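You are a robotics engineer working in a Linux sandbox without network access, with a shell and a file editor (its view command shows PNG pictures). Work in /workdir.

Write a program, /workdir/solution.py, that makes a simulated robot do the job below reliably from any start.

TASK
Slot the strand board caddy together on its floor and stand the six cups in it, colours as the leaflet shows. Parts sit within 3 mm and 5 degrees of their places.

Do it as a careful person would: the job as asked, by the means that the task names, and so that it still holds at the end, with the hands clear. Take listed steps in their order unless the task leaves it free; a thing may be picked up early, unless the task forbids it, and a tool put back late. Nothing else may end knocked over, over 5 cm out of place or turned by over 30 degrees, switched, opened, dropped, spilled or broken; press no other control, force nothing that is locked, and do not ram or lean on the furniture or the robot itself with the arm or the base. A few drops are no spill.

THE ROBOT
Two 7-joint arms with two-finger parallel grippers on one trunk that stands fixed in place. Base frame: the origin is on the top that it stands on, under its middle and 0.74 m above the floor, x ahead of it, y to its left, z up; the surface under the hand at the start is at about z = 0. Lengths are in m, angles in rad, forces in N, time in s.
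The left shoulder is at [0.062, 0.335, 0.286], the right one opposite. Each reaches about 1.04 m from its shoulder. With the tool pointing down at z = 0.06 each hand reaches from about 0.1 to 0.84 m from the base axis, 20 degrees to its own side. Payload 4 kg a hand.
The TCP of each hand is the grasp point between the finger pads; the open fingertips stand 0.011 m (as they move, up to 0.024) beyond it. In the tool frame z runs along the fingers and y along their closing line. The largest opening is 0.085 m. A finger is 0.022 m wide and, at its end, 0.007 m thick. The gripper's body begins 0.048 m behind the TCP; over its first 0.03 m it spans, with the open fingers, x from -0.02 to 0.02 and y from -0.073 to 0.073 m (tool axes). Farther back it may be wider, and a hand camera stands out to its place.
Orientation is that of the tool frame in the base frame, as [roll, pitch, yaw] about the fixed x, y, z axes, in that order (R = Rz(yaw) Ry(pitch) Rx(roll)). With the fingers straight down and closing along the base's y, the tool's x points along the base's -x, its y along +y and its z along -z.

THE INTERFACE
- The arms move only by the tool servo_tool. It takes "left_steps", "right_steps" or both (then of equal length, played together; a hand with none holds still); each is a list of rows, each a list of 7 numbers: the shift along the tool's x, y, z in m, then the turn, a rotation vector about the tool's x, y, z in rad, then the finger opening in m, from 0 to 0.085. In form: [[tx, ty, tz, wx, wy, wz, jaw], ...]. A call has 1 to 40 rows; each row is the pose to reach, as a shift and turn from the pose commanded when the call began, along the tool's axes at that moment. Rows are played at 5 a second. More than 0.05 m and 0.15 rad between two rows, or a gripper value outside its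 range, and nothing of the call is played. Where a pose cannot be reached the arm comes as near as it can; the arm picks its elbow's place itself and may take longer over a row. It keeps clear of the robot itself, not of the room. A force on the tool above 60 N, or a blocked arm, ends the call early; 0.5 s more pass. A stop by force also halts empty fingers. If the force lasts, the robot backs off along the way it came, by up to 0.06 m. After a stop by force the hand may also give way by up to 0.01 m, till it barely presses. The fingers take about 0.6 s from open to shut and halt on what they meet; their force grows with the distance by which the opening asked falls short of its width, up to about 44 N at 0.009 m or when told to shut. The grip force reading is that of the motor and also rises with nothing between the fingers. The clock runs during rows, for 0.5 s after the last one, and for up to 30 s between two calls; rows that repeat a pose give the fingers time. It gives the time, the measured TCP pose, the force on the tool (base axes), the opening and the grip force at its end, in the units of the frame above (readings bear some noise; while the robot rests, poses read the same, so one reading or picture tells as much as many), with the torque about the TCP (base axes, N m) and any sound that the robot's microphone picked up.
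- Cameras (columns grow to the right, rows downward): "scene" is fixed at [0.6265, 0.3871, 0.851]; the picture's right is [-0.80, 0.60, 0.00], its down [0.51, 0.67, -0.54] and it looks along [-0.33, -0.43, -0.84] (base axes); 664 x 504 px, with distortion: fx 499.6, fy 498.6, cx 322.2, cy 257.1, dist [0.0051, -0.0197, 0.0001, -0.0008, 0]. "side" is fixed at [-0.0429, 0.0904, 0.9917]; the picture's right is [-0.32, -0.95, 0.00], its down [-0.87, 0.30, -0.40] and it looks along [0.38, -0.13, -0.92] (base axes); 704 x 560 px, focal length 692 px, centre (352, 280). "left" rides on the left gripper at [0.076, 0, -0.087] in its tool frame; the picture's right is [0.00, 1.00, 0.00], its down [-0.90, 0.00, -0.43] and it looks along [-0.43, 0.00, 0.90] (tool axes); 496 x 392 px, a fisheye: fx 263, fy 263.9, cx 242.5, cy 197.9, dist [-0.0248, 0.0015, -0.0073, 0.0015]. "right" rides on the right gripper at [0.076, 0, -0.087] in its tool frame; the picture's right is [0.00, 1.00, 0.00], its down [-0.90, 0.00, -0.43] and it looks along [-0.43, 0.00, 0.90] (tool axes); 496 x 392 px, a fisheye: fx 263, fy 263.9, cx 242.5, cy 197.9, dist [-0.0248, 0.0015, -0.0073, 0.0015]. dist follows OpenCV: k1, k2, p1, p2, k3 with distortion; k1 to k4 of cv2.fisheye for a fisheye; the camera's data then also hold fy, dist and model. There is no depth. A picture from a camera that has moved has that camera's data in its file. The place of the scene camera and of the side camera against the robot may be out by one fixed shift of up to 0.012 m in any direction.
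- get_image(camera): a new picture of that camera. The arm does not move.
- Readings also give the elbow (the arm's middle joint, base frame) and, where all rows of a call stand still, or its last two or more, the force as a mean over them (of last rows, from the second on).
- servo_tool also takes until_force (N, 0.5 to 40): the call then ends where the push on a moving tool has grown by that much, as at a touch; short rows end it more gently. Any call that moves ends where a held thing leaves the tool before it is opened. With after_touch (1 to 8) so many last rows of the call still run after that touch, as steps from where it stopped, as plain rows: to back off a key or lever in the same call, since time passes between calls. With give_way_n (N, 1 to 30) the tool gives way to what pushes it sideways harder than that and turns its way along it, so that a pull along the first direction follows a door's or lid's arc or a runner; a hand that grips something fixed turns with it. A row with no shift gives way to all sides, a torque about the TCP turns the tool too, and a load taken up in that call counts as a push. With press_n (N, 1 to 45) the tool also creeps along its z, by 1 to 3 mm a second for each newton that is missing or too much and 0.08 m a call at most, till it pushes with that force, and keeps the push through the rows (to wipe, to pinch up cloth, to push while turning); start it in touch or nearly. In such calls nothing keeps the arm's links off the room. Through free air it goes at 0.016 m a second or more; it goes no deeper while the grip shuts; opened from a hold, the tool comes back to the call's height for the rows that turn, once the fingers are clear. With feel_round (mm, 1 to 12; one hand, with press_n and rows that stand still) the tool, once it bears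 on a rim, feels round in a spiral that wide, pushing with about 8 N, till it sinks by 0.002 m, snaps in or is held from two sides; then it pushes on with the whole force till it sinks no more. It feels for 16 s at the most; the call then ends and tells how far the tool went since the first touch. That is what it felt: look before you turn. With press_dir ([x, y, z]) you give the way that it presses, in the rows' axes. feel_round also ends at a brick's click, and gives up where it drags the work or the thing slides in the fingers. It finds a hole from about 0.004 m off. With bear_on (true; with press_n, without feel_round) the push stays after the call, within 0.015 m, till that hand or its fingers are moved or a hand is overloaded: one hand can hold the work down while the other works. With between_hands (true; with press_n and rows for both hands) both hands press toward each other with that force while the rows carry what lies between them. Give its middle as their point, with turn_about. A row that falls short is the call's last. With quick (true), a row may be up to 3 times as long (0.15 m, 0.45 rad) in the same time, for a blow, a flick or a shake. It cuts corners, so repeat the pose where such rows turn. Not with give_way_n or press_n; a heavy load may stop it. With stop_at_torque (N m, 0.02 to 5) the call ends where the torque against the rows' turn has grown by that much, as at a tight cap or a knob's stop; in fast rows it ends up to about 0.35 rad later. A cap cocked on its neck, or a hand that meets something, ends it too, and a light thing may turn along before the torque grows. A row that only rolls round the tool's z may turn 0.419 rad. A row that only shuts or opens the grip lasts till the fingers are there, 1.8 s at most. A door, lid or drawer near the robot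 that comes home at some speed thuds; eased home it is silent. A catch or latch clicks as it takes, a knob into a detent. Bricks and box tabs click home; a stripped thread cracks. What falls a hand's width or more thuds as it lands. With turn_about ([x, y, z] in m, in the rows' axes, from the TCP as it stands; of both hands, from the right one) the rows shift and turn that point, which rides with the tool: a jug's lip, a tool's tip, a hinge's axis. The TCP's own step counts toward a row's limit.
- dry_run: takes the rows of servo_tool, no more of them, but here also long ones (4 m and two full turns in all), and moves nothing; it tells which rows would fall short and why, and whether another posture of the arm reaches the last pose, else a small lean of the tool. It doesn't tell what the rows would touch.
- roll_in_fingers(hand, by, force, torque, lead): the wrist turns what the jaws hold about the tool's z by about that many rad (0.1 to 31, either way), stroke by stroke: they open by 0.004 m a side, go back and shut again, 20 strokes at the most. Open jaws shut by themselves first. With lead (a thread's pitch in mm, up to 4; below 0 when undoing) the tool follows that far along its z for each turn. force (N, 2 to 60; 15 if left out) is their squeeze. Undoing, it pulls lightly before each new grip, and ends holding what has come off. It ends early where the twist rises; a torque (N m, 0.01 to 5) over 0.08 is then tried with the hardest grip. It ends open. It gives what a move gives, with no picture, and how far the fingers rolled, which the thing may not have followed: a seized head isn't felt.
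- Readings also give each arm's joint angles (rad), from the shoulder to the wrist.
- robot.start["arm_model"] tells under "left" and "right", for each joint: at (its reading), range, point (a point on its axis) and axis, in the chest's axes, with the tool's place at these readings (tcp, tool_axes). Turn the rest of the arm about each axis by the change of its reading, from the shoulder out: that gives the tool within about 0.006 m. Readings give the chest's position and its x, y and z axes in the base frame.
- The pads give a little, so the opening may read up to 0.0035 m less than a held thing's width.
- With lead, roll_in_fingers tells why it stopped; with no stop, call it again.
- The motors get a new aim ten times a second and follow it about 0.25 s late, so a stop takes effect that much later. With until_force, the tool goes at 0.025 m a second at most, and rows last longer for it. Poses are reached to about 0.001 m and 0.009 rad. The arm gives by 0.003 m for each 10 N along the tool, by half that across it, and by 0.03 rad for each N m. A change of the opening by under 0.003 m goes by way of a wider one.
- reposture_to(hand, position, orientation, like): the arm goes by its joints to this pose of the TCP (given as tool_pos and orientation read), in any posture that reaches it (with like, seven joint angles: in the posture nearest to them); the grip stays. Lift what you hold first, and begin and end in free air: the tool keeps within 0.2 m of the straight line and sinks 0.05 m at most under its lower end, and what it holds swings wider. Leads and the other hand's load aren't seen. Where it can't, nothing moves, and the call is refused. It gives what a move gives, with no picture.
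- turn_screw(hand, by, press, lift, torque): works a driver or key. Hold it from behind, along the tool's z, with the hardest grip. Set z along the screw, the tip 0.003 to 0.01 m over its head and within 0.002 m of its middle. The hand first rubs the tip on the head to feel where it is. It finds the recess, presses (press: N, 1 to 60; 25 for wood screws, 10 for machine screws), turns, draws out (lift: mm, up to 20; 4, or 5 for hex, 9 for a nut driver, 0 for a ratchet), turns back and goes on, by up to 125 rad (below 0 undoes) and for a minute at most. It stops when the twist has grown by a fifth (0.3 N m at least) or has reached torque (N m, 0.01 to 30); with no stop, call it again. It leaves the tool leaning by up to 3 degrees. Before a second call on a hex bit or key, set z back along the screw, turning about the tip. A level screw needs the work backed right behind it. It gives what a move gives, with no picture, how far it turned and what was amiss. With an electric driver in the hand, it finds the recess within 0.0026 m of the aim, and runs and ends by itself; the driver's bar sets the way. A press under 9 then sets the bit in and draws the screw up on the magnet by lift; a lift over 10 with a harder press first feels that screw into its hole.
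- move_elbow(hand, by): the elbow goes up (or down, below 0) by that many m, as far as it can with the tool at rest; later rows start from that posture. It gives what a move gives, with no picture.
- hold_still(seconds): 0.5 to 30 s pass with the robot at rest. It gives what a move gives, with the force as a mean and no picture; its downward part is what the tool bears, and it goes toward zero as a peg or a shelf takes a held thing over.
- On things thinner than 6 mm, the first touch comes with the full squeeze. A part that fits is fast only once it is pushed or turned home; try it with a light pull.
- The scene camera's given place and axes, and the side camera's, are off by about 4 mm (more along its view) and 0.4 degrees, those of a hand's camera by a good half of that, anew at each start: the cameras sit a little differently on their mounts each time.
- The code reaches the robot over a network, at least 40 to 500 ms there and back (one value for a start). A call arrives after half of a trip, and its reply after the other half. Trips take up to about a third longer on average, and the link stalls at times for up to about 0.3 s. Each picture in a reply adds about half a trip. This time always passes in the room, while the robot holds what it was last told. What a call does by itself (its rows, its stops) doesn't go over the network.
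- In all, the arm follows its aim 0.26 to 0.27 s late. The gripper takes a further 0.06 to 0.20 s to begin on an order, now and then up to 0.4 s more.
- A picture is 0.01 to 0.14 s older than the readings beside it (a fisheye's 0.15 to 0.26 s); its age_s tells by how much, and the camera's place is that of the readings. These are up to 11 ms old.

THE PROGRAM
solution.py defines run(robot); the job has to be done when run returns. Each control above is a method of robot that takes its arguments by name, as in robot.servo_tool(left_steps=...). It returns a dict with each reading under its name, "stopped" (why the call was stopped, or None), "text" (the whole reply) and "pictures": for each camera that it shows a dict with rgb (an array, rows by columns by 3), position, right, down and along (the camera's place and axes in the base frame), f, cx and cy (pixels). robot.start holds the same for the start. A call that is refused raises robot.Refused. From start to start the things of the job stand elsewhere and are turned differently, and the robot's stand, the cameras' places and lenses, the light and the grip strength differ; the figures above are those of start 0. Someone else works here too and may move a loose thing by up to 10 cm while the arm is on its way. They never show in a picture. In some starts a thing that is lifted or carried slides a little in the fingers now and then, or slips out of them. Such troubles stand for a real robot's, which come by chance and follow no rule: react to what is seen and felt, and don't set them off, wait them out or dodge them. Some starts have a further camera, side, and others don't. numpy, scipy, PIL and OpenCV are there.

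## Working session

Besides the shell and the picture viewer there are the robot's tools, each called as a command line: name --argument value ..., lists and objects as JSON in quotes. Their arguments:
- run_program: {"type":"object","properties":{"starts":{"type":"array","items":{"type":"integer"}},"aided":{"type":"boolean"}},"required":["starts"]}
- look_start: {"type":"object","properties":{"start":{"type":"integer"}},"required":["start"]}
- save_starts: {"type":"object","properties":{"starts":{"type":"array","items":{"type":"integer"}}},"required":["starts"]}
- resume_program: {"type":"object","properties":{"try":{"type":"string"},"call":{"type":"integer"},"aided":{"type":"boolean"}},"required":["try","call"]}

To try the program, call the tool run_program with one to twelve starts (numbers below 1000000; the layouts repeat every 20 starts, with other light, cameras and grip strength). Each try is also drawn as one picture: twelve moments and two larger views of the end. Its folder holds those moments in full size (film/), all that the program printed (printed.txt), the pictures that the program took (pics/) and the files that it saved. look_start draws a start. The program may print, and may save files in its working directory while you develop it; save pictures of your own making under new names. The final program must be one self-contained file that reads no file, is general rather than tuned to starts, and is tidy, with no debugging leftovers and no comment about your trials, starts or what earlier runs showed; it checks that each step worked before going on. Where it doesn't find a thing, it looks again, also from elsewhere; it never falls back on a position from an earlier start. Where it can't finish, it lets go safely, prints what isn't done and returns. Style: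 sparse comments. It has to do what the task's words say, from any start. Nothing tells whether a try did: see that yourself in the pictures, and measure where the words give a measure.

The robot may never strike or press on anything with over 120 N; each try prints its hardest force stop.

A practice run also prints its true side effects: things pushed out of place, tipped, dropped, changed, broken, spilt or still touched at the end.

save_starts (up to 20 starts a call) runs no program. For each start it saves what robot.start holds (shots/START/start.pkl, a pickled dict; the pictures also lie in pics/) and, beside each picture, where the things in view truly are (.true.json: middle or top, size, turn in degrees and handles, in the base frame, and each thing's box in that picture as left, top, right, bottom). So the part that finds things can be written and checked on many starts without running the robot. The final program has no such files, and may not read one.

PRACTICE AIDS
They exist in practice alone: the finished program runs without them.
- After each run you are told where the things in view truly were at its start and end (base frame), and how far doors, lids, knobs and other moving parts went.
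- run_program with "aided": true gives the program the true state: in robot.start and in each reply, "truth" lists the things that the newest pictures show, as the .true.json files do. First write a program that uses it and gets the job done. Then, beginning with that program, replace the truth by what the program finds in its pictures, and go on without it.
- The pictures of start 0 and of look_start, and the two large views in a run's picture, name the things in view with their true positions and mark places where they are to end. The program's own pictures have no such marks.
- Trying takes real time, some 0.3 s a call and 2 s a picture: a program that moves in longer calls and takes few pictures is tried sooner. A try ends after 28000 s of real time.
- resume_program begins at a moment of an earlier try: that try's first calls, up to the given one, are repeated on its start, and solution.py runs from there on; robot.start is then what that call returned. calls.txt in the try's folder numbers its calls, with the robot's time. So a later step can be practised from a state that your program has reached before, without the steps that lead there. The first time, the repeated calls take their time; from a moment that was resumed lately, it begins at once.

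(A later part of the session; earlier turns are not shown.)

```bash
cd /workdir && cat src/e_driver.py src/f_watch.py
```

```text
class Driver:
    """Moves the arms and takes pictures."""

    def __init__(self, robot):
        self.robot = robot
        self.arms = [Arm(name, robot.start) for name in ('left', 'right')]
        self.fixed = {name: Mount() for name in robot.start['pictures'] if name not in ('left', 'right')}
        self.things = [Body('foot', np.eye(4), colour='robot')]
        self.walls = np.array([0.68, max(0.435, self.arms[0].pose[1, 3] + 0.3)])
        self.reply, self.active = robot.start, None

    def other(self, arm):
        return self.arms[1 - self.arms.index(arm)]

    def note(self, reply):
        self.reply = reply
        for arm in self.arms:
            arm.update(reply)
        return reply['stopped']

    def room(self, arm, without=None):
        other = self.other(arm)
        bodies = [b for b in self.things if b not in (without, arm.held)] + [hand_body(other.pose, other.opening)]
        return Room(bodies, other.capsules(other.joints)[:4], self.walls)

    def play(self, arm, poses, rest=0, **options):
        """Follow the poses; gives the reason if the arm was stopped."""
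        poses, stopped = list(poses) or [arm.aim], None
        poses += poses[-1:] * rest
        while poses and not stopped:
            n = next((i for i, T in enumerate(poses[:40]) if apart(arm.aim, T)[1] > 2.9), 40)
            part, poses = poses[:n], poses[n:]
            way = [arm.aim] + part
            rows = [[*map(float, twist(inv(arm.aim) @ T)), float(arm.jaw)] for T in part]
            stopped = self.note(self.robot.servo_tool(**{arm.name + '_steps': rows}, **options))
            if stopped and 'lies on the row' in stopped:
                marks = [blend(a, b)(f) for a, b in zip(way, way[1:]) for f in np.linspace(0, 1, 11)]
                arm.aim = min(marks, key=lambda T: np.dot(apart(T, arm.pose), (1, 0.02)))
            else:
                arm.aim = arm.pose if stopped else part[-1]
            LOG('stopped', arm, stopped, options)
            self.check_holds(arm, way)
        return stopped

    def check_holds(self, moved, way):
        for arm in self.arms:
            if arm.held and arm.opening < 0.5 * arm.grip.width:
                way = way if arm is moved else [arm.pose]
                now = np.argmin([apart(T, arm.pose)[0] for T in way])
                raise Lost(arm, [way[max(0, now - rows)][:3, 3] for rows in (3, 9, 0)])

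    @staticmethod
    def trim(arm, share=1.0):
        """In free air, take up what the commanded pose has drifted from the measured one."""
        arm.aim = blend(arm.aim, arm.pose)(share)

    def settle(self, arm, goal, slack=0.004):
        for _ in range(4):
            if np.all(np.less(apart(arm.pose, goal), (slack, 6 * slack))):
                self.trim(arm, 0.7)
                return True
            before = arm.pose
            if self.play(arm, [arm.aim], rest=3):
                return False
            if np.all(np.less(apart(arm.pose, before), (0.0004, 0.002))):
                if apart(arm.pose, goal)[0] > 0.03:
                    break
                self.trim(arm)
                if self.play(arm, straight(arm.aim, goal), rest=2):
                    return False
        self.trim(arm)
        return np.all(np.less(apart(arm.pose, goal), (2 * slack, 12 * slack)))

    def glide(self, arm, poses):
        stopped = self.play(arm, poses, rest=3)
        if stopped:
            raise Trouble(f'the {arm.name} arm was stopped on its way: {stopped}')

    def rise(self, arm, height, way=(0, 0, 1)):
        """Straight up, or along the given way, slowly at first."""
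        clear, end = (shift(*np.multiply(way, d)) @ arm.aim for d in (min(height, 0.03), height))
        self.play(arm, straight(arm.aim, clear, 0.008) + straight(clear, end), rest=2)

    def lift_elbow(self, arm, slack):
        way = arm.elbow(arm.elbow_up(arm.joints)) - arm.elbow(arm.joints)
        if np.linalg.norm(way) > slack:
            with contextlib.suppress(self.robot.Refused):
                self.note(self.robot.move_elbow(hand=arm.name, by=float(way[2] + 0.02)))
            self.trim(arm)

    def travel(self, arm, goal, jaw=None):
        """Go to a pose through free air; False if there is no clear way."""
        width = arm.opening if arm.held else jaw or arm.jaw
        load = None if arm.held is None else apply(arm.held.local, arm.held.shape.skin)
        for slack in (0.08, 0.015, 0.015):
            self.lift_elbow(arm, slack)
            found = self.room(arm).route(arm, arm.joints, arm.aim, goal, width, load)
            if found is not None:
                arm.jaw = jaw or arm.jaw
                self.glide(arm, found[0])
                LOG('joints', arm, found[1])
                return self.settle(arm, goal)
        return False

    def set_jaw(self, arm, jaw):
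        arm.jaw = jaw
        self.play(arm, [arm.aim], rest=3)

    def as_view(self, name, picture):
        links = POLE + [link for arm in self.arms for link in arm.capsules(arm.joints)[:3 if arm.name == name else 5]]
        if name in self.fixed:
            return View(picture, self.fixed[name], links=links)
        arm = next(arm for arm in self.arms if arm.name == name)
        arm.pose = camera_pose(picture) @ inv(arm.camera)
        return View(picture, arm.mount, arm.pose, arm.opening, links)

    def view(self, name):
        return self.as_view(name, self.robot.get_image(camera=name)['pictures'][name])

    def unpark(self, arm):
        if apart(arm.aim, arm.parked)[0] < 0.03:
            self.glide(arm, arm.sweep(arm.joints, arm.aim, arm.ready))

    def park(self, arm):
        if apart(arm.aim, arm.parked)[0] > 0.03:
            if not self.travel(arm, arm.ready):
                raise Trouble(f'the {arm.name} arm cannot get out of the way')
            self.lift_elbow(arm, 0.015)
            self.glide(arm, arm.sweep(arm.joints, arm.aim, arm.parked))


# ---------------------------------------------------------------- keeping track

IN_FINGERS = np.array([0.003, 0.0005, 0.006, 0.005, 0.06, 0.005])


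class Watcher(Driver):
    """Finds the things and follows where they go."""

    def family(self, root):
        return [b for b in self.things if root in lineage(b)]

    def roots(self):
        return [b for b in self.things if b.parent is None and not b.astray and b.kind not in ('foot', 'leaflet')]

    def over(self, arm, point, z, yaw):
        way = point[:2] - arm.shoulder[:2]
        return arm.from_polar(np.clip(np.linalg.norm(way), 0.24, 0.64), np.arctan2(way[1], way[0]), z, yaw, 0, 0)

    def survey(self):
        views = [self.as_view(name, picture) for name, picture in self.robot.start['pictures'].items()]
        for arm in self.arms:
            self.glide(arm, straight(arm.aim, raised(arm.aim, max(0.0, 0.38 - arm.aim[2, 3]))))
            if arm.joints[1] < 0:  # A flipped shoulder rights itself with the hand drawn in.
                self.glide(arm, arm.sweep(arm.joints, arm.aim, arm.tucked))
                self.lift_elbow(arm, 0.015)
        for radius, bearing, yaw in ((0.27, -0.35, 1.9), (0.3, -0.6, -1.0), (0.4, 0.0, -1.9)):
            for arm in sorted(self.arms, key=lambda a: -abs(a.pose[1, 3])):
                side = np.sign(arm.shoulder[1])
                for goal in (arm.from_polar(radius, bearing * side, 0.42, yaw * side, 0, 0), arm.ready):
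                    if self.travel(arm, goal):
                        views.append(self.view(arm.name))
            views += [self.view(name) for name in self.fixed]
            found = Findings(views)
            LOG('survey', views, found)
            if not found.missing:
                break
        else:
            raise Trouble('not found: ' + ', '.join(found.missing))
        self.found, self.floor, self.rack, self.walls = found, found.floor, found.rack, found.table
        self.things += [found.floor, found.rack] + found.boards + found.cups + found.leaflets
        for arm in sorted(self.arms, key=lambda a: -np.linalg.norm(a.shoulder - self.rack.pose[:3, 3])):
            self.take_arm(arm)
            self.calibrate(arm)

    def calibrate(self, arm):
        """See the floor from four sides to learn how the hand's camera sits."""
        for _ in range(3):
            views = []
            for yaw, z, back in ((1.9, 0.13, 0.0), (0.6, 0.2, 0.09), (-0.6, 0.13, 0.0), (-1.9, 0.2, 0.09)):
                goal = self.over(arm, self.floor.pose[:3, 3], z, yaw)
                if any(self.travel(arm, goal @ shift(x), 0.085) for x in (back, 0)):
                    views.append(self.view(arm.name))
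            fit = Fit(views, [self.floor], self.things, {self.floor: PLANAR, arm.mount: MOUNT_PLAY}, ROUGH)
            LOG('calibrate', arm, views, fit)
            if len(views) > 1 and min(fit.agreement(view=view)[0] for view in views) > 0.6:
                return
            fit.undo()
            self.search(arm, self.floor)
        raise Trouble(f'the {arm.name} camera does not agree with itself on the floor')

    def take_arm(self, arm):
        self.park(self.other(arm))
        self.unpark(arm)
        self.active = arm

    def rate(self, view, root, reaches):
        """Fit a thing to a view; gives how well its edges and colours bear the fit out, from 0 to 2."""
        family = self.family(root)
        fit = Fit([view], family, self.things, {root: PLANAR}, reaches)
        agreement, count = fit.agreement()
        self.last_fit = fit  # LOG
        return (agreement + likeness([view], family, self.things)[0]) * (count > 14 and agreement > 0.35)

    def locate(self, view, root, reaches=ROUGH):
        """Measure a thing where it was, or else find it round there."""
        was = root.local
        best_score, best = self.rate(view, root, reaches), root.local
        LOG('look', None, view, self.last_fit)
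        if best_score < 1.65:
            chart = Chart([view], was[:2, 3] - 0.32, was[:2, 3] + 0.32)
            twins = [b for b in self.things if b is not root and (b.kind, b.colour) == (root.kind, root.colour)]
            for _, T in standing_guesses(chart, root, 3):
                for turn in {'cup': (0, 0.5, -0.5), 'floor': (0,), 'rack': np.arange(4) * np.pi / 2}[root.kind]:
                    root.local = T @ flat(0, 0, turn)
                    score = self.rate(view, root, ROUGH) - 0.05
                    free = all(apart(root.pose, b.pose)[0] > 0.04 for b in twins) and apart(root.pose, was)[0] < 0.2
                    if free and score > best_score and likeness([view], self.family(root), self.things)[1] > 0.3:
                        best, best_score = root.local, score
            LOG('say', 'refind', str(root), mm(inv(was) @ best), best_score)
        root.local = best if best_score > 1.25 else was
        return best_score > 1.25

    def search(self, arm, root):
        """Look for a thing from higher up and from other sides."""
        for z, yaw in ((0.3, 0.0), (0.34, 1.7), (0.34, -1.7)):
            if self.travel(arm, self.over(arm, root.pose[:3, 3], z, yaw)):
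                if self.locate(self.view(arm.name), root):
                    return
        if root.kind != 'cup':
            raise Trouble(f'the {root} is not to be seen')
        self.find_fallen(arm, root, [root.middle])

    def stereo_pairs(self, arm, spot, height):
        pairs = []
        for yaw in (1.9, 0, -1.9):
            goals = [self.over(arm, spot, height, yaw) @ shift(0.024, y) for y in (-0.025, 0.025)]
            pairs.append([self.view(arm.name) for goal in goals if self.travel(arm, goal, 0.085)])
        return [pair for pair in pairs if len(pair) == 2]

    def find_fallen(self, arm, body, spots):
        """Find a thing that may lie anyhow, first near these spots and then all round them."""
        body.parent, body.astray = None, True
        self.things = [b for b in self.things if b is not body]
        spots = list(spots) + [spots[0] + (x, y, 0) for x, y in ((0, 0.2), (0, -0.2), (0.15, 0), (-0.15, 0))]
        for attempt in range(8):
            spot = np.r_[spots[0][:2], 0.03]
            if attempt > 1:
                arm = min(self.arms, key=lambda a: abs(np.linalg.norm(a.shoulder - spot) - 0.5) + 0.15 * (a is arm) * (attempt == 2))
            self.take_arm(arm)
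            pairs = self.stereo_pairs(arm, spot, 0.2) or self.stereo_pairs(arm, spot, 0.3)
            for view in itertools.chain(*pairs): LOG('keep', view, 'fallen')
            for root in self.roots() if pairs else ():
                sights = [likeness(pair[:1], self.family(root), self.things)[1] for pair in pairs]
                if max(sights) > 0.6 and np.linalg.norm(root.middle - spot) < 0.3:
                    self.locate(pairs[np.argmax(sights)][0], root)
            score = (find_cup if body.kind == 'cup' else find_board)(body, pairs, self.things, spot) if pairs else 0
            LOG('say', 'NOTE found', str(body), '%.2f' % score, np.round(body.middle * 1000), body.pose[:3, 2].round(2), 'spot', np.round(spot * 1000))
            off = np.linalg.norm((body.middle - spot)[:2])
            if score > (1.45 if body.kind == 'cup' else 1.0) and off < 0.14:
                self.things.append(body)
                return
            spots = [body.middle] + spots[1:] if score > 0.9 and off > 0.07 else spots[1:] + spots[:1]
        raise Trouble(f'the {body} has fallen and is not to be seen')

    def look_round(self, arm, body, above, jaw):
        """Measure a thing that is astray from about the pose above its grip; False if it is not as expected."""
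        views = [self.view(arm.name) for y in (-0.035, 0.035, 0) if self.travel(arm, above @ shift(0, y), jaw)]
        other = self.other(arm)
        fit = Fit(views, [body], self.things + [hand_body(other.pose, other.opening)], {body: ANY_WAY / 3}, ROUGH)
        LOG('look', arm, views, fit)
        agreement, count = fit.agreement()
        if agreement < 0.5 or count < 30:
            fit.undo()
        return agreement >= 0.5 and count >= 30

    def watch(self, view):
        """Follow things that are no longer where they stood; gives those that cannot be found in this view."""
        gone = []
        for root in self.roots():
            share, sight = likeness([view], self.family(root), self.things)
            if sight > 0.5 and share < 0.5 + 0.1 * (root.kind != 'cup'):
                LOG('say', 'amiss', str(root), share, sight)
                if not self.locate(view, root):
                    gone.append(root)
        return gone

    def follow_held(self, arm, view):
        body = arm.held
        was = body.local
        if arm.grain is None:
            pads = Body('cup', np.eye(4), arm)
            body.parent = pads
            fit = Fit([view], [body], self.things, {pads: IN_FINGERS}, ROUGH[1:])
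            match = fit.agreement()[0]
            body.parent, body.local = arm, pads.local @ was if match > 0.6 else was
        else:
            pose, match = arm.grain.slid(view, was)
            body.local = pose if match > 0.25 else was
        LOG('held', body, was, match)

    def glance(self, arm, root):
        """Measure anew what the hand holds and the thing that it touches."""
        view = self.view(arm.name)
        self.follow_held(arm, view)
        fit = Fit([view], self.family(root), self.things, {root: PLANAR}, FINE)
        LOG('look', arm, view, fit)
        if fit.agreement()[0] < 0.55:
            fit.undo()

    def look(self, arm, root, reaches=FINE):
        """Measure a thing, and what the hand holds, anew; False if the thing was far from where it stood."""
        view, was = self.view(arm.name), root.pose
        if arm.held:
            self.follow_held(arm, view)
        gone = self.watch(view) if self.locate(view, root, reaches) else [root]
        if gone:
            self.rise(arm, 0.05)
        for thing in gone:
            if thing is root or not arm.held:
                self.search(arm, thing)
        gone = [thing for thing in gone if thing is root or not arm.held]
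        return not gone and apart(was, root.pose)[0] < 0.012
```

```bash
cd /workdir && cat src/a_geom.py | sed -n 1,400p
```

```text
"""Slot the strand board caddy together and stand the six cups in it."""
import contextlib
import itertools

import cv2
import numpy as np
from scipy.spatial import ConvexHull
from scipy.spatial.transform import Rotation

# The kit, in metres.
PITCH, THICK, WALL = 0.063, 0.009, 0.044
FLOOR_TOP, RACK_TOP, RACK_FOOT, RACK_PITCH = 0.012, 0.022, 0.006, 0.036
TAB, CUP_HALF, CUP_TOP, CUP_TAPER = 0.011, 0.0253, 0.062, 0.905
RACK_ORDER = ('side', 'cross', 'cross', 'side', 'cross', 'cross', 'handle')
COLOURS = ('red', 'yellow', 'blue')


class Trouble(Exception):
    """A step did not work out."""


class Lost(Trouble):
    """What a hand held has left it, somewhere near these spots."""

    def __init__(self, arm, spots):
        super().__init__(f'the {arm.held} slipped out of the {arm.name} hand')
        self.arm, self.spots = arm, spots


# ---------------------------------------------------------------- frames

def frame(p=(0, 0, 0), turn=(0, 0, 0)):
    T = np.eye(4)
    T[:3, :3] = Rotation.from_rotvec(turn).as_matrix()
    T[:3, 3] = p
    return T


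def flat(x, y, yaw, z=0.0):
    return frame((x, y, z), (0, 0, yaw))


def shift(x=0.0, y=0.0, z=0.0):
    return frame((x, y, z))


def inv(T):
    out = np.eye(4)
    out[:3, :3] = T[:3, :3].T
    out[:3, 3] = -T[:3, :3].T @ T[:3, 3]
    return out


def apply(T, points):
    return np.asarray(points) @ T[:3, :3].T + T[:3, 3]


def twist(T):
    return np.r_[T[:3, 3], Rotation.from_matrix(T[:3, :3]).as_rotvec()]


def apart(A, B):
    d = twist(inv(A) @ B)
    return np.linalg.norm(d[:3]), np.linalg.norm(d[3:])


def heading(T):
    return np.arctan2(T[1, 0], T[0, 0])


def wrap(angle):
    return (angle + np.pi) % (2 * np.pi) - np.pi


def unit(v):
    return v / (np.linalg.norm(v, axis=-1, keepdims=True) + 1e-12)


DOWN = frame(turn=(np.pi, 0, 0))
HALF_TURN = flat(0, 0, np.pi)


def pointing_down(p, yaw, pitch=0.0):
    return flat(p[0], p[1], yaw, p[2]) @ DOWN @ frame(turn=(0, pitch, 0))


# ---------------------------------------------------------------- shapes

def box(x0, x1, y0, y1, z0, z1):
    return np.array(list(itertools.product((x0, x1), (y0, y1), (z0, z1))), float)


def prism(outline, half):
    return np.array([(x, y, z) for x, z in outline for y in (-half, half)], float)


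def half_spaces(solids):
    out = []
    for corners in solids:
        planes = np.unique(ConvexHull(corners).equations.round(7), axis=0)
        out.append(planes[np.arange(8) % len(planes)])
    return np.array(out)


def rim_points(solids, step):
    """Points along the edges of convex solids, and across their faces."""
    out = []
    for corners in solids:
        hull = ConvexHull(corners)
        pairs = {tuple(sorted(p)) for s in hull.simplices for p in itertools.combinations(s, 2)}
        for i, j in pairs:
            n = int(np.linalg.norm(corners[i] - corners[j]) / step) + 2
            out.append(np.linspace(corners[i], corners[j], n))
    points = np.vstack(out)
    return points[np.unique((points / (0.5 * step)).round(), axis=0, return_index=True)[1]]


def rounded(corners):
    """Outline through (x, z, radius) corners."""
    out = []
    for i, (x, z, r) in enumerate(corners):
        c = np.array([x, z])
        a = c + r * unit(np.array(corners[i - 1][:2]) - c)
        b = c + r * unit(np.array(corners[(i + 1) % len(corners)][:2]) - c)
        out += [(1 - t) ** 2 * a + 2 * t * (1 - t) * c + t * t * b for t in (0, .33, .67, 1)] if r else [c]
    return np.array(out)


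def mirrored(half):
    return half + [(-x, z, r) for x, z, r in half[::-1]]


def ring_edges(lower, upper, hole=False):
    """Edges (start, end, normal, normal) of the solid between two like outlines."""
    axis = unit(np.mean(upper - lower, axis=0))
    step = np.roll(lower, -1, axis=0) - lower
    turn = np.sign(np.cross(lower, step).sum(axis=0) @ axis) * (-1 if hole else 1)
    sides = turn * unit(np.cross(step, upper - lower))
    edges = []
    for i in range(len(lower)):
        j = (i + 1) % len(lower)
        if np.linalg.norm(step[i]) > 0.004:
            edges += [(lower[i], lower[j], -axis, sides[i]), (upper[i], upper[j], axis, sides[i])]
        if turn * np.cross(step[i - 1], step[i]) @ axis > 0:
            edges.append((lower[i], upper[i], sides[i - 1], sides[i]))
    return edges


def level_ring(outline, z0, z1, hole=False, taper=1.0):
    return ring_edges(np.array([(x * taper, y * taper, z0) for x, y in outline]),
                      np.array([(x, y, z1) for x, y in outline]), hole)


def rectangle(x, y, hx, hy, r=0.0):
    return rounded([(x - hx, y - hy, r), (x + hx, y - hy, r), (x + hx, y + hy, r), (x - hx, y + hy, r)])


class Shape:
    def __init__(self, solids, edges=(), step=0.003):
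        self.corners = np.vstack(solids)
        self.middle = (self.corners.min(axis=0) + self.corners.max(axis=0)) / 2
        self.planes = half_spaces(solids)
        self.skin = rim_points(solids, 0.008) if edges else None
        samples = []
        for a, b, n1, n2 in edges:
            length = np.linalg.norm(b - a)
            spare = min(0.0015, 0.2 * length) / length
            for t in np.linspace(spare, 1 - spare, max(4, int(length / step))):
                samples.append((a + t * (b - a), unit(b - a), n1, n2))
        self.samples = np.array(samples)


def board_shape(half_outline, blocks, hole=None):
    """Blocks are convex outlines that fill the board's half; those off the middle are mirrored."""
    edges = []
    for outline, inner in ((rounded(mirrored(half_outline)), False), (hole, True)):
        if outline is not None:
            faces = prism(outline, THICK / 2)
            edges += ring_edges(faces[0::2], faces[1::2], inner)
    blocks = blocks + [[(-x, z) for x, z in b] for b in blocks if min(x for x, _ in b) > 0]
    return Shape([prism(b, THICK / 2) for b in blocks], edges)


def notch(x, mouth, foot, way):
    return [(x - way * 0.005, mouth, 0.0025), (x - way * 0.005, foot, 0),
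            (x + way * 0.005, foot, 0), (x + way * 0.005, mouth, 0.0025)]


def block(x0, x1, root, end, cut0=0.0, cut1=0.0):
    way = np.sign(end - root)
    return [(x0, root), (x0, end - way * cut0), (x0 + cut0, end), (x1 - cut1, end), (x1, end - way * cut1), (x1, root)]


def kit_shapes():
    mid, near, far, c = WALL / 2, PITCH / 2, 1.5 * PITCH, 0.002
    side = board_shape(
        [(0.048, 0, 0), (0.048, -TAB, c), (0.078, -TAB, c), (0.078, 0, 0), (0.113, 0, 0), (0.113, WALL, 0.005)]
        + notch(far, WALL, mid, -1) + notch(near, WALL, mid, -1),
        [block(-0.113, 0.113, 0, mid), block(0.048, 0.078, 0, -TAB), block(-0.0265, 0.0265, mid, WALL, c, c),
         block(0.0365, 0.0895, mid, WALL, c, c), block(0.0995, 0.113, mid, WALL, c, 0.004)])
    cross = board_shape(
        notch(PITCH, 0, mid, 1) + [(0.0815, 0, 0), (0.0815, WALL, 0.005), (0.005, WALL, 0.0025), (0.005, mid, 0)],
        [block(0.005, 0.0815, mid, WALL, c, 0.004), block(-0.058, 0.058, mid, 0), block(0.068, 0.0815, mid, 0)])
    handle = board_shape(
        notch(near, 0, mid, 1) + notch(far, 0, mid, 1)
        + [(0.113, 0, 0), (0.113, WALL, 0.005), (0.088, WALL, 0.005), (0.0576, 0.12, 0.009)],
        [block(-0.113, 0.113, mid, WALL, 0.004, 0.004), block(-0.0265, 0.0265, mid, 0), block(0.0365, 0.0895, mid, 0),
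         block(0.0995, 0.113, mid, 0), [(-0.0875, WALL), (0.0875, WALL), (0.0755, 0.074), (-0.0755, 0.074)],
         [(0.041, 0.074), (0.0755, 0.074), (0.065, 0.1), (0.041, 0.1)],
         [(-0.065, 0.1), (0.065, 0.1), (0.06, 0.113), (0.05, 0.12), (-0.05, 0.12), (-0.06, 0.113)]],
        rectangle(0, 0.087, 0.0415, 0.0128, 0.0115))
    edges = level_ring(rectangle(0, 0, 0.117, 0.085), -FLOOR_TOP, 0)
    for x, y in itertools.product((-PITCH, PITCH), repeat=2):
        edges += [e for e in level_ring(rectangle(x, y, 0.0153, 0.0047), -FLOOR_TOP, 0, True) if e[2][2] > 0.9]
    floor = Shape([box(-0.117, 0.117, *y, -FLOOR_TOP, 0) for y in ((-0.085, -0.0677), (-0.0583, 0.0583), (0.0677, 0.085))]
                  + [box(*x, -0.07, 0.07, -FLOOR_TOP, 0) for x in ((-0.117, -0.0783), (-0.0477, 0.0477), (0.0783, 0.117))],
                  edges)
    rack = Shape([box(-0.122, 0.122, -0.126, 0.126, 0, RACK_TOP)], level_ring(rectangle(0, 0, 0.122, 0.126), 0, RACK_TOP))
    h = CUP_HALF
    solid = box(-h, h, -h, h, 0, CUP_TOP)
    solid[::2, :2] *= CUP_TAPER
    cup = Shape([solid], level_ring(rectangle(0, 0, h, h, 0.003), 0, CUP_TOP, taper=CUP_TAPER), 0.002)
    leaflet = Shape([np.array([(x, y, z) for x in (-0.21, 0.21) for y, z in ((0, 0), (0.193, 0.265), (0.193, 0))])])
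    foot = Shape([box(-0.11, 0.071, -0.027, 0.027, 0.083, 0.11), box(-0.048, 0.048, -0.046, 0.046, 0, 0.083)])
    return dict(side=side, cross=cross, handle=handle, floor=floor, rack=rack, cup=cup, leaflet=leaflet, foot=foot)


SHAPES = kit_shapes()


class Body:
    """A thing of the kit. With a parent, its pose is given in the parent's frame. One that is astray may lie anyhow."""

    def __init__(self, kind, pose, parent=None, colour='wood', shape=None):
        self.kind, self.shape, self.colour = kind, shape or SHAPES[kind], colour
        self.local, self.parent, self.astray = pose, parent, False

    @property
    def pose(self):
        return self.local if self.parent is None else self.parent.pose @ self.local

    @property
    def middle(self):
        return apply(self.pose, self.shape.middle)

    def put(self, pose, parent=None):
        self.parent = parent
        self.local = pose if parent is None else inv(parent.pose) @ pose

    def __str__(self):
        return f'{self.colour} cup' if self.kind == 'cup' else self.kind + ' board' * (self.kind in RACK_ORDER)


def placed_planes(planes, T):
    normals = planes[..., :3] @ T[:3, :3].T
    return np.concatenate([normals, (planes[..., 3] - normals @ T[:3, 3])[..., None]], axis=-1)


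def gaps(planes, points):
    """How far the points lie outside these solids; below 0 inside."""
    return (np.einsum('skc,nc->nsk', planes[..., :3], points) + planes[..., 3]).max(axis=2).min(axis=1)


def rack_slot(index, kind):
    return shift(0, (index - 3) * RACK_PITCH, RACK_FOOT + TAB * (kind == 'side'))


# ---------------------------------------------------------------- gripper

def tip_reach(jaw):
    return np.interp(jaw, (0, 0.02, 0.054, 0.085), (0.0245, 0.024, 0.0195, 0.011))


def gripper_solids(jaw):
    h, tip = jaw / 2, tip_reach(jaw)
    wide, rear = np.interp(jaw, (0, 0.02, 0.054, 0.085), (0.063, 0.065, 0.067, 0.066)), -0.066 - 0.2 * jaw
    solids = [box(-0.02, 0.02, -0.042, 0.042, -0.097, -0.048), box(-0.038, 0.038, -0.038, 0.038, -0.145, -0.097),
              box(-0.058, -0.03, -0.024, 0.024, -0.118, -0.077), box(0.038, 0.094, -0.016, 0.016, -0.115, -0.073),
              box(0.03, 0.092, -0.046, 0.046, -0.168, -0.138)]
    for s in (-1, 1):
        knuckle = [(h + 0.002, tip - 0.037), (h + 0.015, tip - 0.037), (h + 0.03, tip - 0.045),
                   (wide, rear), (0.04, -0.09), (0.012, -0.06)]
        solids += [box(-0.011, 0.011, s * h, s * (h + 0.007), tip - 0.038, tip),
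                   box(-0.011, 0.011, s * (h + 0.007), s * (h + 0.0135), tip - 0.038, tip - 0.007),
                   np.array([(x, s * y, z) for y, z in knuckle for x in (-0.0195, 0.0195)])]
    return solids


def hand_body(pose, jaw):
    return Body('hand', pose, colour='robot', shape=Shape(gripper_solids(jaw)))


_GRIPPERS = {}


def gripper(jaw):
    """Half spaces and skin points of the gripper in the tool frame."""
    key = round(jaw / 0.002)
    if key not in _GRIPPERS:
        solids = gripper_solids(key * 0.002)
        _GRIPPERS[key] = half_spaces(solids), np.vstack([rim_points(solids[:5], 0.014), rim_points(solids[5:], 0.008)])
    return _GRIPPERS[key]
```

```bash
cd /workdir && cat src/d_motion.py; cat fake.py t10.py dev_tail.py x3.py x6.py
```

```text
# ---------------------------------------------------------------- arms

HAND_LENGTH = 0.3095
POLE = [((0, 0, 0.1), (-0.14, 0, 0.57), 0.022), ((-0.14, 0, 0.57), (-0.13, 0, 0.8), 0.03),
        ((-0.11, -0.03, 0.84), (-0.11, 0.03, 0.84), 0.07)]


class Arm:
    def __init__(self, name, start):
        model, chest = start['arm_model'][name], np.array(start['chest position'])
        self.name, self.sign = name, np.sign(-model['axis'][6][2] * model['tool_axes'][2][2])
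        self.zero, self.limits = np.array(model['at']), np.array(model['range'])
        self.points, self.axes = np.array(model['point']) + chest, unit(np.array(model['axis']))
        self.home = frame(model['tcp'] + chest, Rotation.from_matrix(np.array(model['tool_axes']).T).as_rotvec())
        self.shoulder = np.r_[self.points[0, :2], self.points[1, 2]]
        self.mount, self.jaw, self.held, self.grip, self.grain = Mount(), 0.085, None, None, None
        self.update(start)
        self.aim, self.camera = self.pose, inv(self.pose) @ camera_pose(start['pictures'][name])
        inward = -0.15 * np.sign(self.shoulder[1])
        self.ready, self.parked = self.from_polar(0.36, inward, 0.42, 0, 0, 0), self.from_polar(0.2, inward, 0.82, 0, 0, 1.25)
        self.tucked = self.from_polar(0.22, inward, 0.42, 0, 0, 0)
        q = self.elbow_up(self.reach(self.joints, self.sweep(self.joints, self.pose, self.tucked)))
        self.ready_joints = self.elbow_up(self.reach(q, self.sweep(q, self.tucked, self.ready)))
        self.park_joints = self.reach(self.ready_joints, self.sweep(self.ready_joints, self.ready, self.parked))

    def update(self, reply):
        def get(key):
            return np.array(reply[f'{self.name}_{key}'], float)
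        self.pose = frame(get('tool_pos'), Rotation.from_euler('xyz', get('orientation')).as_rotvec())
        self.joints, self.force, self.moment = get('joint angles'), get('force'), get('moment')
        self.opening = float(get('opening'))

    def forward(self, q):
        turns = Rotation.from_rotvec(self.axes * (q - self.zero)[:, None]).as_matrix()
        T, points, axes = np.eye(4), np.zeros((7, 3)), np.zeros((7, 3))
        for i in range(7):
            points[i], axes[i] = T[:3, :3] @ self.points[i] + T[:3, 3], T[:3, :3] @ self.axes[i]
            T[:3, :3] = T[:3, :3] @ turns[i]
            T[:3, 3] = points[i] - T[:3, :3] @ self.points[i]
        return T @ self.home, points, axes

    @staticmethod
    def jacobian(T, points, axes):
        return np.vstack([np.cross(axes, T[:3, 3] - points).T, axes.T])

    def in_range(self, q, spare=0.0):
        room = np.minimum(q - self.limits[:, 0], self.limits[:, 1] - q) - spare
        return np.all(room > (0.15, 0.1, 0.15, 0.02, 0.15, 0.05, 0.15)) and q[3] > 0.3 + 3 * spare

    def follow(self, q, goal):
        """The joints after a short move by least joint motion, as the arm makes it; None if out of range."""
        for _ in range(8):
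            T, points, axes = self.forward(q)
            error = np.r_[goal[:3, 3] - T[:3, 3], Rotation.from_matrix(goal[:3, :3] @ T[:3, :3].T).as_rotvec()]
            if np.abs(error).max() < 5e-4:
                return q if self.in_range(q) else None
            J = self.jacobian(T, points, axes)
            q = q + J.T @ np.linalg.solve(J @ J.T + 1e-4 * np.eye(6), error)
        return None

    def elbow(self, q):
        return self.forward(q)[1][3]

    def elbow_up(self, q):
        """The posture for the same tool pose with the elbow at its highest."""
        goal = self.forward(q)[0]
        for _ in range(40):
            way = 0.12 * np.linalg.svd(self.jacobian(*self.forward(q)))[2][-1]
            near = [p for p in (self.follow(q + way, goal), self.follow(q - way, goal)) if p is not None]
            best = max([q] + near, key=lambda p: self.elbow(p)[2])
            if best is q:
                break
            q = best
        return q

    def capsules(self, q):
        """Column, upper arm, forearm, wrist and hand."""
        T, p, _ = self.forward(q)
        return [(self.shoulder * (1, 1, 0), self.shoulder, 0.048), (p[1], p[3], 0.055), (p[3], p[5], 0.05),
                (p[5], apply(T, (0, 0, -0.15)), 0.048), (apply(T, (0.015, 0, -0.15)), apply(T, (0.015, 0, -0.05)), 0.085)]

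    def polar(self, T):
        """Wrist radius and bearing from the shoulder, tool height, tool yaw against the bearing, and tool lean."""
        wrist = apply(T, (0, 0, -HAND_LENGTH)) - self.shoulder
        bearing = np.arctan2(wrist[1], wrist[0])
        axis = np.cross((0, 0, -1), T[:3, 2])
        lean = unit(axis) * np.arctan2(np.linalg.norm(axis), -T[2, 2])
        upright = frame(turn=-lean) @ T
        return np.r_[np.hypot(*wrist[:2]), bearing, T[2, 3], wrap(heading(upright) - bearing), (lean @ upright[:3, :3])[:2]]

    def from_polar(self, radius, bearing, z, yaw, *lean):
        T = flat(0, 0, bearing + yaw) @ DOWN @ frame(turn=(*lean, 0))
        T[:3, 3] = self.shoulder + radius * np.array([np.cos(bearing), np.sin(bearing), 0]) + HAND_LENGTH * T[:3, 2]
        T[2, 3] = z
        return T

    def sweep(self, q, start, goal, bulge=0.0, step=0.04, turn=0.13, upright=False):
        """Poses round the shoulder, with the tool turning the way that the wrist allows, maybe upright at half way."""
        a, b = self.polar(start), self.polar(goal)
        a[3] = self.sign * q[6] + wrap(a[3] - self.sign * q[6])
        out = np.r_[4 * bulge, 0, 0, 0, -2 * upright * (a + b)[4:]]
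        return paced(lambda f: self.from_polar(*(a + f * (b - a) + f * (1 - f) * out)), step, turn)

    def reach(self, q, poses):
        for T in poses:
            q = None if q is None else self.follow(q, T)
        return q

    def strain(self, T):
        """A rough cost of a tool pose; infinite where it is out of reach."""
        radius, bearing, _, yaw, *lean = self.polar(T)
        span = np.linalg.norm(apply(T, (0, 0, -HAND_LENGTH)) - self.shoulder)
        if not 0.256 < span < 0.715 or radius < 0.12 or abs(yaw) > 2.85 or abs(bearing) > 2.2 or T[2, 2] > 0.1:
            return np.inf
        excess = np.maximum(0, [(0.31 - span) / 0.05, (span - 0.64) / 0.07, (abs(yaw) - 2.0) / 0.7, np.hypot(*lean) - 0.3])
        return excess @ excess


def raised(T, dz):
    return shift(z=dz) @ T


def blend(A, B):
    turn = twist(inv(A) @ B)
    return lambda f: A @ frame(f * turn[:3], f * turn[3:])


def paced(way, step, turn):
    """Poses along way(0..1), at most step and turn apart, eased in and out."""
    marks = np.linspace(0, 1, 13)
    poses = [way(f) for f in marks]
    strides = np.array([apart(a, b) for a, b in zip(poses, poses[1:])])
    effort = np.r_[0, np.cumsum(np.maximum(strides[:, 0] / step, strides[:, 1] / turn))]
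    if effort[-1] < 1e-3:
        return []
    for n in itertools.count(1):
        pace = np.minimum(1, np.minimum(np.arange(1, n + 1), np.arange(n, 0, -1)) / 2.5)
        if pace.sum() >= effort[-1]:
            return [way(f) for f in np.interp(np.cumsum(pace) / pace.sum(), effort / effort[-1], marks)]


def straight(A, B, step=0.03, turn=0.1):
    return paced(blend(A, B), step, turn)


def segment_gap(points, a, b):
    a, along = np.asarray(a, float), np.subtract(b, a)
    t = np.clip((points - a) @ along / (along @ along), 0, 1)
    return np.linalg.norm(points - a - t[:, None] * along, axis=1)


class Room:
    """What one arm must keep clear of. Plans are made with room to spare."""

    def __init__(self, bodies, capsules, walls, spare=False):
        self.spare = spare
        self.bodies = [(placed_planes(b.shape.planes, b.pose), apply(b.pose, b.shape.corners)) for b in bodies]
        self.bodies = [(planes, c.min(axis=0), c.max(axis=0)) for planes, c in self.bodies]
        self.capsules, self.walls = POLE + capsules, walls

    def gap(self, points, within):
        best = min(points[:, 2].min() + 0.002, (self.walls - points[:, :2]).min())
        for planes, low, high in self.bodies:
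            near = points[np.all((points > low - within) & (points < high + within), axis=1)]
            if len(near):
                best = min(best, gaps(planes, near).min())
        return best

    def robot_gap(self, points, own):
        return min(segment_gap(points, a, b).min() - r for a, b, r in self.capsules + own)

    def hand_clear(self, arm, T, jaw, margin, own=()):
        points = apply(T, gripper(jaw)[1])
        column = (arm.shoulder * (1, 1, 0), arm.shoulder, 0.052)
        return self.gap(points, 0.02) > margin and self.robot_gap(points[::3], [column, *own]) > 0.004 + 0.002 * self.spare

    def clear(self, arm, q, T, jaw, margin, load=None, sag=0.0):
        if not arm.in_range(q, 0.06 * self.spare):
            return False
        links, extra = arm.capsules(q), 0.006 * self.spare
        for i, (a, b, radius) in enumerate(links[1:4]):
            points = np.linspace(a, b, 12)
            if min(self.gap(points, 0.08), self.robot_gap(points, links[:1] if i == 2 else []) - 0.01) < radius + 0.008 + extra:
                return False
        if not self.hand_clear(arm, T, jaw, margin, links[1:2]):
            return False
        if load is not None:
            points = apply(T, load)
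            points = np.vstack([points, points - (0, 0, sag)]) if sag else points
            return self.gap(points, 0.02) > margin and self.robot_gap(points, links[:2]) > 0.015
        return True

    def trace(self, arm, q, poses, jaw, margin, load=None, sag=0.0):
        """The joints at the end of these poses, or None if one is out of reach or not clear."""
        for T in poses:
            q = arm.follow(q, T)
            if q is None or not self.clear(arm, q, T, jaw, margin, load, sag):
                return None
        return q

    def route(self, arm, q, start, goal, jaw, load=None):
        """The lowest clear way up, across and down: its poses and the joints at its end, or None."""
        step, turn = (0.04, 0.13) if load is None else (0.03, 0.11)
        end = arm.reach(q, arm.sweep(q, start, goal, 0, 0.08, 0.3))
        if end is not None and not self.clear(arm, end, goal, jaw, 0.001, load):
            return None
        lowest = max(start[2, 3], goal[2, 3]) if max(start[2, 3], goal[2, 3]) < 0.25 else min(start[2, 3], goal[2, 3])
        styles = [(0, False)] + [(0, True)] * int(max(start[2, 2], goal[2, 2]) > -0.97) + [(0.1, False), (-0.1, False)]
        for (bulge, upright), rise in itertools.product(styles, (0, 0.03, 0.06, 0.1, 0.15, 0.22)):
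            over = [raised(T, max(0, lowest + rise - T[2, 3])) for T in (start, goal)]
            legs = [(straight(start, over[0], step), -0.002, 0),
                    (arm.sweep(q, *over, bulge, step, turn, upright), 0.013 + 0.002 * self.spare, 0.012),
                    (straight(over[1], goal, step), 0.001 + 0.002 * self.spare, 0)]
            end = q
            for poses, margin, sag in legs:
                end = None if end is None else self.trace(arm, end, poses, jaw, margin, load, sag)
            if end is not None:
                return [T for leg in legs for T in leg[0]], end
        return None
# kinematic stand-in: checks the planning on all layouts
import sys,time,glob,os,types
exec(''.join(open(f).read() for f in sorted(glob.glob('/workdir/src/*.py')))+open('dev_tail.py').read())
def LOG(what,*a):
    if what=='say' and a[0]=='==': g=JOB[0].lastmove.grip; print(' %s%s%s%s(%.0f)'%(a[1][0].upper(),a[2].split()[0][:2],'p' if g.width<0.003 else '',('/%.1f'%np.arccos(-g.pose[2,2])).replace('/0.0',''),time.time()-T0[0]),end='',flush=True); T0[0]=time.time()
T0=[0]
class Fake:
    def __init__(s,start):
        s.start=start; s.state=dict(start); s.arms={n:Arm(n,start) for n in('left','right')}; s.rows=0
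    def servo_tool(s,until_force=None,**k):
        (key,rows),=k.items(); a=s.arms[key[:-6]]; base=a.aim; assert len(rows)<=40
        last=np.eye(4); s.rows+=len(rows)+3
        for r in rows:
            D=frame(r[:3],r[3:6]); d=apart(last,D); assert d[0]<0.05 and d[1]<0.15,d; last=D
            a.aim=base@D; q=a.follow(a.joints,a.aim)
            if q is None: print('     unreachable',mm(a.aim)[:3])
            else: a.joints=q
        return s.report(a,rows[-1][6] or JOB[0].lastmove.grip.width)
    def move_elbow(s,hand,by):
        a=s.arms[hand]; a.joints=a.elbow_up(a.joints); print('^',end=''); return s.report(a,s.state[hand+'_opening'])
    def report(s,a,jaw):
        n=a.name; s.state.update({n+'_tool_pos':a.aim[:3,3],n+'_orientation':Rotation.from_matrix(a.aim[:3,:3]).as_euler('xyz'),n+'_joint angles':a.joints,n+'_opening':jaw,'stopped':None})
        return dict(s.state)
_p=Job.plan
def plan(s,*a,**k):
    s.lastmove=_p(s,*a,**k); return s.lastmove
Job.plan=plan
Job.look=lambda *a,**k:True
Job.view=lambda *a:None
class Fit:
    def __init__(s,*a,**k): pass
    def agreement(s,*a,**k): return 1,100
_F=Findings
def make(s):
    r=Fake(_pk.load(open(f'shots/{s}/start.pkl','rb')))
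    job=Job(r); JOB[0]=job
    p='ck/found%d.pkl'%s
    if not os.path.exists(p):
        f=_F([job.as_view(n,pic) for n,pic in r.start['pictures'].items()]); _pk.dump((f.table,f.corner,f.elbow_room),open(p,'wb'))
    f=_F.__new__(_F); f.table,f.corner,f.elbow_room=_pk.load(open(p,'rb'))
    j=types.SimpleNamespace(things=[]); from_truth(j,s)
    f.floor,f.rack,f.boards,f.cups,f.missing=j.floor,j.rack,j.boards,j.cups,[]; f.leaflets=[b for b in j.things if b.kind=='leaflet']
    f.pattern=('blue','yellow','red','red','yellow','blue')
    globals()['Findings']=lambda v:f
    job.survey(); return job
exec(open('fake.py').read())
for s in map(int,sys.argv[1:]):
    print('\nstart',s,end=':'); T0[0]=time.time()
    job=make(s)
    try: job.assemble(); print(' rows',job.robot.rows,end='')
    except Trouble as e: print('  TROUBLE',e,job.active.name,job.walls.round(2))


# ---- dev only
import pickle as _pk, time as _time
np.set_printoptions(suppress=True, linewidth=200)
def mm(T): t=twist(T); return np.round(np.r_[t[:3]*1000,t[3:]*1000],1)
_n=[0]
def dump(name,obj): _pk.dump(obj,open(name+'.pkl','wb'))
def pack(v): return dict(pic=v.data,hand=v.hand,jaw=v.jaw,mount=v.mount.local,tint=v.mount.tint,links=v.links)
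def _draw(view,fit,scale=2):
    im=cv2.resize(view.rgb,None,fx=scale,fy=scale,interpolation=cv2.INTER_CUBIC).clip(0,255).astype(np.uint8)
    for v,b,e in (fit.found if fit else []):
        if v is not view: continue
        p,r=fit.residual(v,b,e)
        for q,rr,w in zip(v.lens(p),r,e[3]): cv2.circle(im,tuple(np.int32(((q+0.5)*scale-0.5)*16).tolist()),14,(0,255,0) if abs(rr)<1 and w>0.15 else (255,0,255),-1,cv2.LINE_AA,4)
    return im[...,::-1]
JOB=[None]
def _state():
    j=JOB[0]
    return [(b.kind,b.colour,b.pose) for b in j.things]
def LOG(what,*a):
    j=JOB[0]; t=j.reply['t']
    if what in('look','calibrate'):
        arm,views,fit=a; views=views if isinstance(views,list) else [views]
        for v in views:
            _n[0]+=1
            cv2.imwrite('fit%03d.jpg'%_n[0],_draw(v,fit),[1,88])
            d=pack(v); d['things']=_state(); dump('view%03d'%_n[0],d)
        print('%.0f %s#%d'%(t,what,_n[0]),end='')
        for th in fit.free:
            print('',str(th) if isinstance(th,Body) else 'mount',mm(inv(fit.origin[th])@th.local),'sd',np.round(fit.spread[th]*1000,2),'ag %.2f %d'%fit.agreement(th if isinstance(th,Body) else None))
    elif what=='say': print('%.0f'%t,*a)
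    else:
        arm,goal,stopped=a
        R=arm.pose[:3,:3]
        print('%.0f %s'%(t,what),'err',mm(inv(goal)@arm.pose),'aim',mm(inv(goal)@arm.aim)[:3],'F',np.round(R.T@arm.force,1),'M',np.round(R.T@arm.moment,2),'op %.1f'%(arm.opening*1000),(stopped or '')[:60])
def from_truth(job,number):
    import json,glob
    seen={}
    for f in glob.glob('/workdir/shots/%d/pics/*.true.json'%(number%20)):
        for t in json.load(open(f))['things']: seen[(t['name'],tuple(t['centre']))]=t
    T=list(seen.values())
    def P(t,z=0): return flat(*t['centre'][:2],np.radians(t['yaw']),z)
    job.floor=Body('floor',P([t for t in T if t['name']=='caddy floor'][0],FLOOR_TOP))
    h=[t for t in T if t['name']=='handle board'][0]
    job.rack=Body('rack',P(h)@shift(0,-3*RACK_PITCH,0),colour='rack')
    job.boards=[Body(k,rack_slot(i,k),job.rack) for i,k in enumerate(RACK_ORDER)]
    job.cups=[Body('cup',P(t),colour=t['name'].split()[0]) for t in T if t['name'].endswith('parts cup')]
    job.things+=[job.floor,job.rack]+job.boards+job.cups
    for t in T:
        if t['name']=='caddy leaflet': job.things.append(Body('leaflet',P(t)@shift(0,-0.0965,0),colour='paper'))
def which_start(robot):
    import json,glob
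    for s in range(20):
        d=_pk.load(open('/workdir/shots/%d/start.pkl'%s,'rb'))
        if np.abs(np.array(d['left_tool_pos'])-robot.start['left_tool_pos']).max()<0.002: return s
def checkpoint(name):
    j=JOB[0]; r=j.robot; j.robot=None; rp=j.reply; j.reply={'t':rp['t']}
    _pk.dump(_freeze(j),open('/workdir/ck/%s.pkl'%name,'wb')); j.robot=r; j.reply=rp
    print('CHECKPOINT',name,'t',rp['t'])
class _Pick(_pk.Pickler):
    def persistent_id(self,o):
        if isinstance(o,Shape): return ('shape',[k for k,v in SHAPES.items() if v is o][0])
        if isinstance(o,type) and o.__name__ in globals() and globals()[o.__name__] is o and o.__module__==Body.__module__: return ('class',o.__name__)
class _Unpick(_pk.Unpickler):
    def persistent_load(self,p): return SHAPES[p[1]] if p[0]=='shape' else globals()[p[1]]
def _freeze(j):
    import io; f=io.BytesIO(); _Pick(f).dump(j); return f.getvalue()
def restore(name,robot):
    import io; j=_Unpick(io.BytesIO(_pk.load(open('/workdir/ck/%s.pkl'%name,'rb')))).load(); j.robot=robot; JOB[0]=j
    if robot is not None and 'left_tool_pos' in robot.start: j.note(robot.start)
    return j
_LOG0=LOG
def _LOG1(what,*a):
    if what=='keep':
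        v,label=a; _n[0]+=1
        d=pack(v); d['things']=_state(); d['label']=label; dump('view%03d'%_n[0],d); cv2.imwrite('fit%03d.jpg'%_n[0],_draw(v,None),[1,88])
        print('   keep#%d'%_n[0],label)
    elif what=='joints':
        arm,q=a
        if np.abs(q-arm.joints).max()>0.15: print('   joints differ',np.round(arm.joints,2),'expected',np.round(q,2))
    elif what=='survey':
        views,f=a; dump('survey',[pack(v) for v in views]); print('survey',len(views),f.missing,f.pattern,f.table.round(2),len(f.leaflets))
    elif what=='stopped':
        arm,s,o=a
        if s and not ('until_force' in o and 'changed' in s): print('%.0f STOP'%JOB[0].reply['t'],s[:260],'op %.1f'%(arm.opening*1000),mm(arm.pose)[:3])
    elif what=='held':
        b,was,m=a; d=mm(b.local@inv(was))[[0,2,4]]
        if np.abs(d*[1,1,0.1]).max()>0.8 or m<0.4: print('   SLID',d,'match %.2f'%m)
    else: _LOG0(what,*a)
def LOG(what,*a):
    import contextlib
    with open('log.txt','a') as f, contextlib.redirect_stdout(f): _LOG1(what,*a)
def revive(robot,path,number):
    """Job from a saved view of an earlier try (for resume_program)."""
    import types
    st=_pk.load(open('/workdir/shots/%d/start.pkl'%number,'rb')); d=_pk.load(open(path,'rb'))
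    j=Job(types.SimpleNamespace(start=st)); j.robot=robot; JOB[0]=j; j.note(robot.start)
    for a in j.arms: a.aim=a.pose; a.mount.local=d['mount']; a.mount.fitted=True
    j.things=[Body(k,T,colour=c) for k,c,T in d['things']]
    j.floor,j.rack=j.things[1:3]; j.boards=j.things[3:10]
    for b in j.boards:
        near=np.linalg.norm(b.pose[:2,3]-j.floor.pose[:2,3])<0.11
        b.put(b.pose,j.floor if near else j.rack)
    return j

def run(robot):
    import traceback
    job=Job(robot); JOB[0]=job
    try:
        job.survey(); job.assemble(); print('DONE')
    except Trouble as e:
        print('TROUBLE',e); LOG('say','TROUBLE',e,job.reply['stopped'])
        checkpoint('t%s'%which_start(robot))
        for n in list(job.fixed)+[a.name for a in job.arms if a is job.active]: LOG('keep',job.view(n),'end')
        if isinstance(e,Lost):
            arm=job.active; arm.held=None; job.set_jaw(arm,0.085); job.rise(arm,0.12)
            LOG('keep',job.view(arm.name),'lost')
            p=arm.pose[:3,3]
            for z,yaw in ((0.22,1.7),(0.22,0),(0.22,-1.7)):
                for dy in (-0.02,0.02):
                    if job.travel(arm,job.over(arm,p,z,yaw)@shift(-0.04,dy)): LOG('keep',job.view(arm.name),'lost')
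    except Exception:
        print(traceback.format_exc()[-900:])

def install_drops(job,rng):
    """dev only: open the jaws somewhere on the way"""
    job.drop=False
    glide=Job.glide
    def dropping(self,arm,poses):
        if not (self.drop and arm.held): return glide(self,arm,poses)
        self.drop=False
        poses=list(poses); k=int(rng.integers(0,len(poses))); poses+=poses[-1:]*6
        part=poses[:k+6]
        for a in range(0,len(part),40):
            rows=[[*map(float,twist(inv(arm.aim)@T)),float(arm.held and (arm.width+0.008 if k-1<=a+i<=k+2 else 0))] for i,T in enumerate(part[a:a+40])]
            st=self.note(self.robot.servo_tool(**{arm.name+'_steps':rows})); arm.aim=arm.pose if st else part[a:a+40][-1]
            if st: break
        LOG('say','NOTE dropped',str(arm.held),k,len(poses)-6,mm(poses[k])[:3],'now',mm(arm.pose)[:3],(st or '')[:50])
        self.trail=[T[:3,3] for T in part]
        raise Lost('dropped')
    Job.glide=dropping

def run(robot):
    import traceback
    job=Job(robot); JOB[0]=job; n=which_start(robot)
    rng=np.random.default_rng(n+100); install_drops(job,rng)
    def gather():
        arm=job.active; body=arm.held; arm.held=None; job.things.remove(body); job.set_jaw(arm,0.085); job.rise(arm,0.08)
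        spot=np.mean(job.trail[-7:-3],axis=0); out=[]
        for yaw in (1.9,0,-1.9):
            for dy in (-0.025,0.025):
                if job.travel(arm,job.over(arm,spot,0.2,yaw)@shift(0.024,dy)):
                    r=robot.get_image(camera=arm.name); v=job.as_view(arm.name,r['pictures'][arm.name]); LOG('keep',v,'lost'); out.append(_n[0])
        tr=r.get('truth'); tr=tr['things'] if isinstance(tr,dict) else tr
        dump('drop%03d'%out[0],dict(views=out,kind=body.kind,colour=body.colour,spot=spot,truth=tr,walls=job.walls,arm=arm.name))
        checkpoint('d%d_%s'%(n,body.kind))
    try:
        job.survey(); floor=job.floor
        stage=[0,1,2,3,4,5,6,7,2,4,7,1][n%12]; count=[0]
        put=Job.put
        def counted(self,move):
            self.drop=count[0]>=stage; count[0]+=1
            put(self,move)
        Job.put=counted
        try: job.assemble()
        except Lost: gather()
        for k in range(2):
            cups=[b for b in job.things if b.kind=='cup' and b.parent is None]
            try: job.transfer(cups,[Place(floor, shift(x*PITCH,y*PITCH/2,0),WALL) for x in (-1,0,1) for y in (-1,1)])
            except Lost: gather()
    except Trouble as e:
        print('TROUBLE',e); LOG('say','TROUBLE',e,job.reply['stopped'])
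    except Exception:
        print(traceback.format_exc()[-900:])
```

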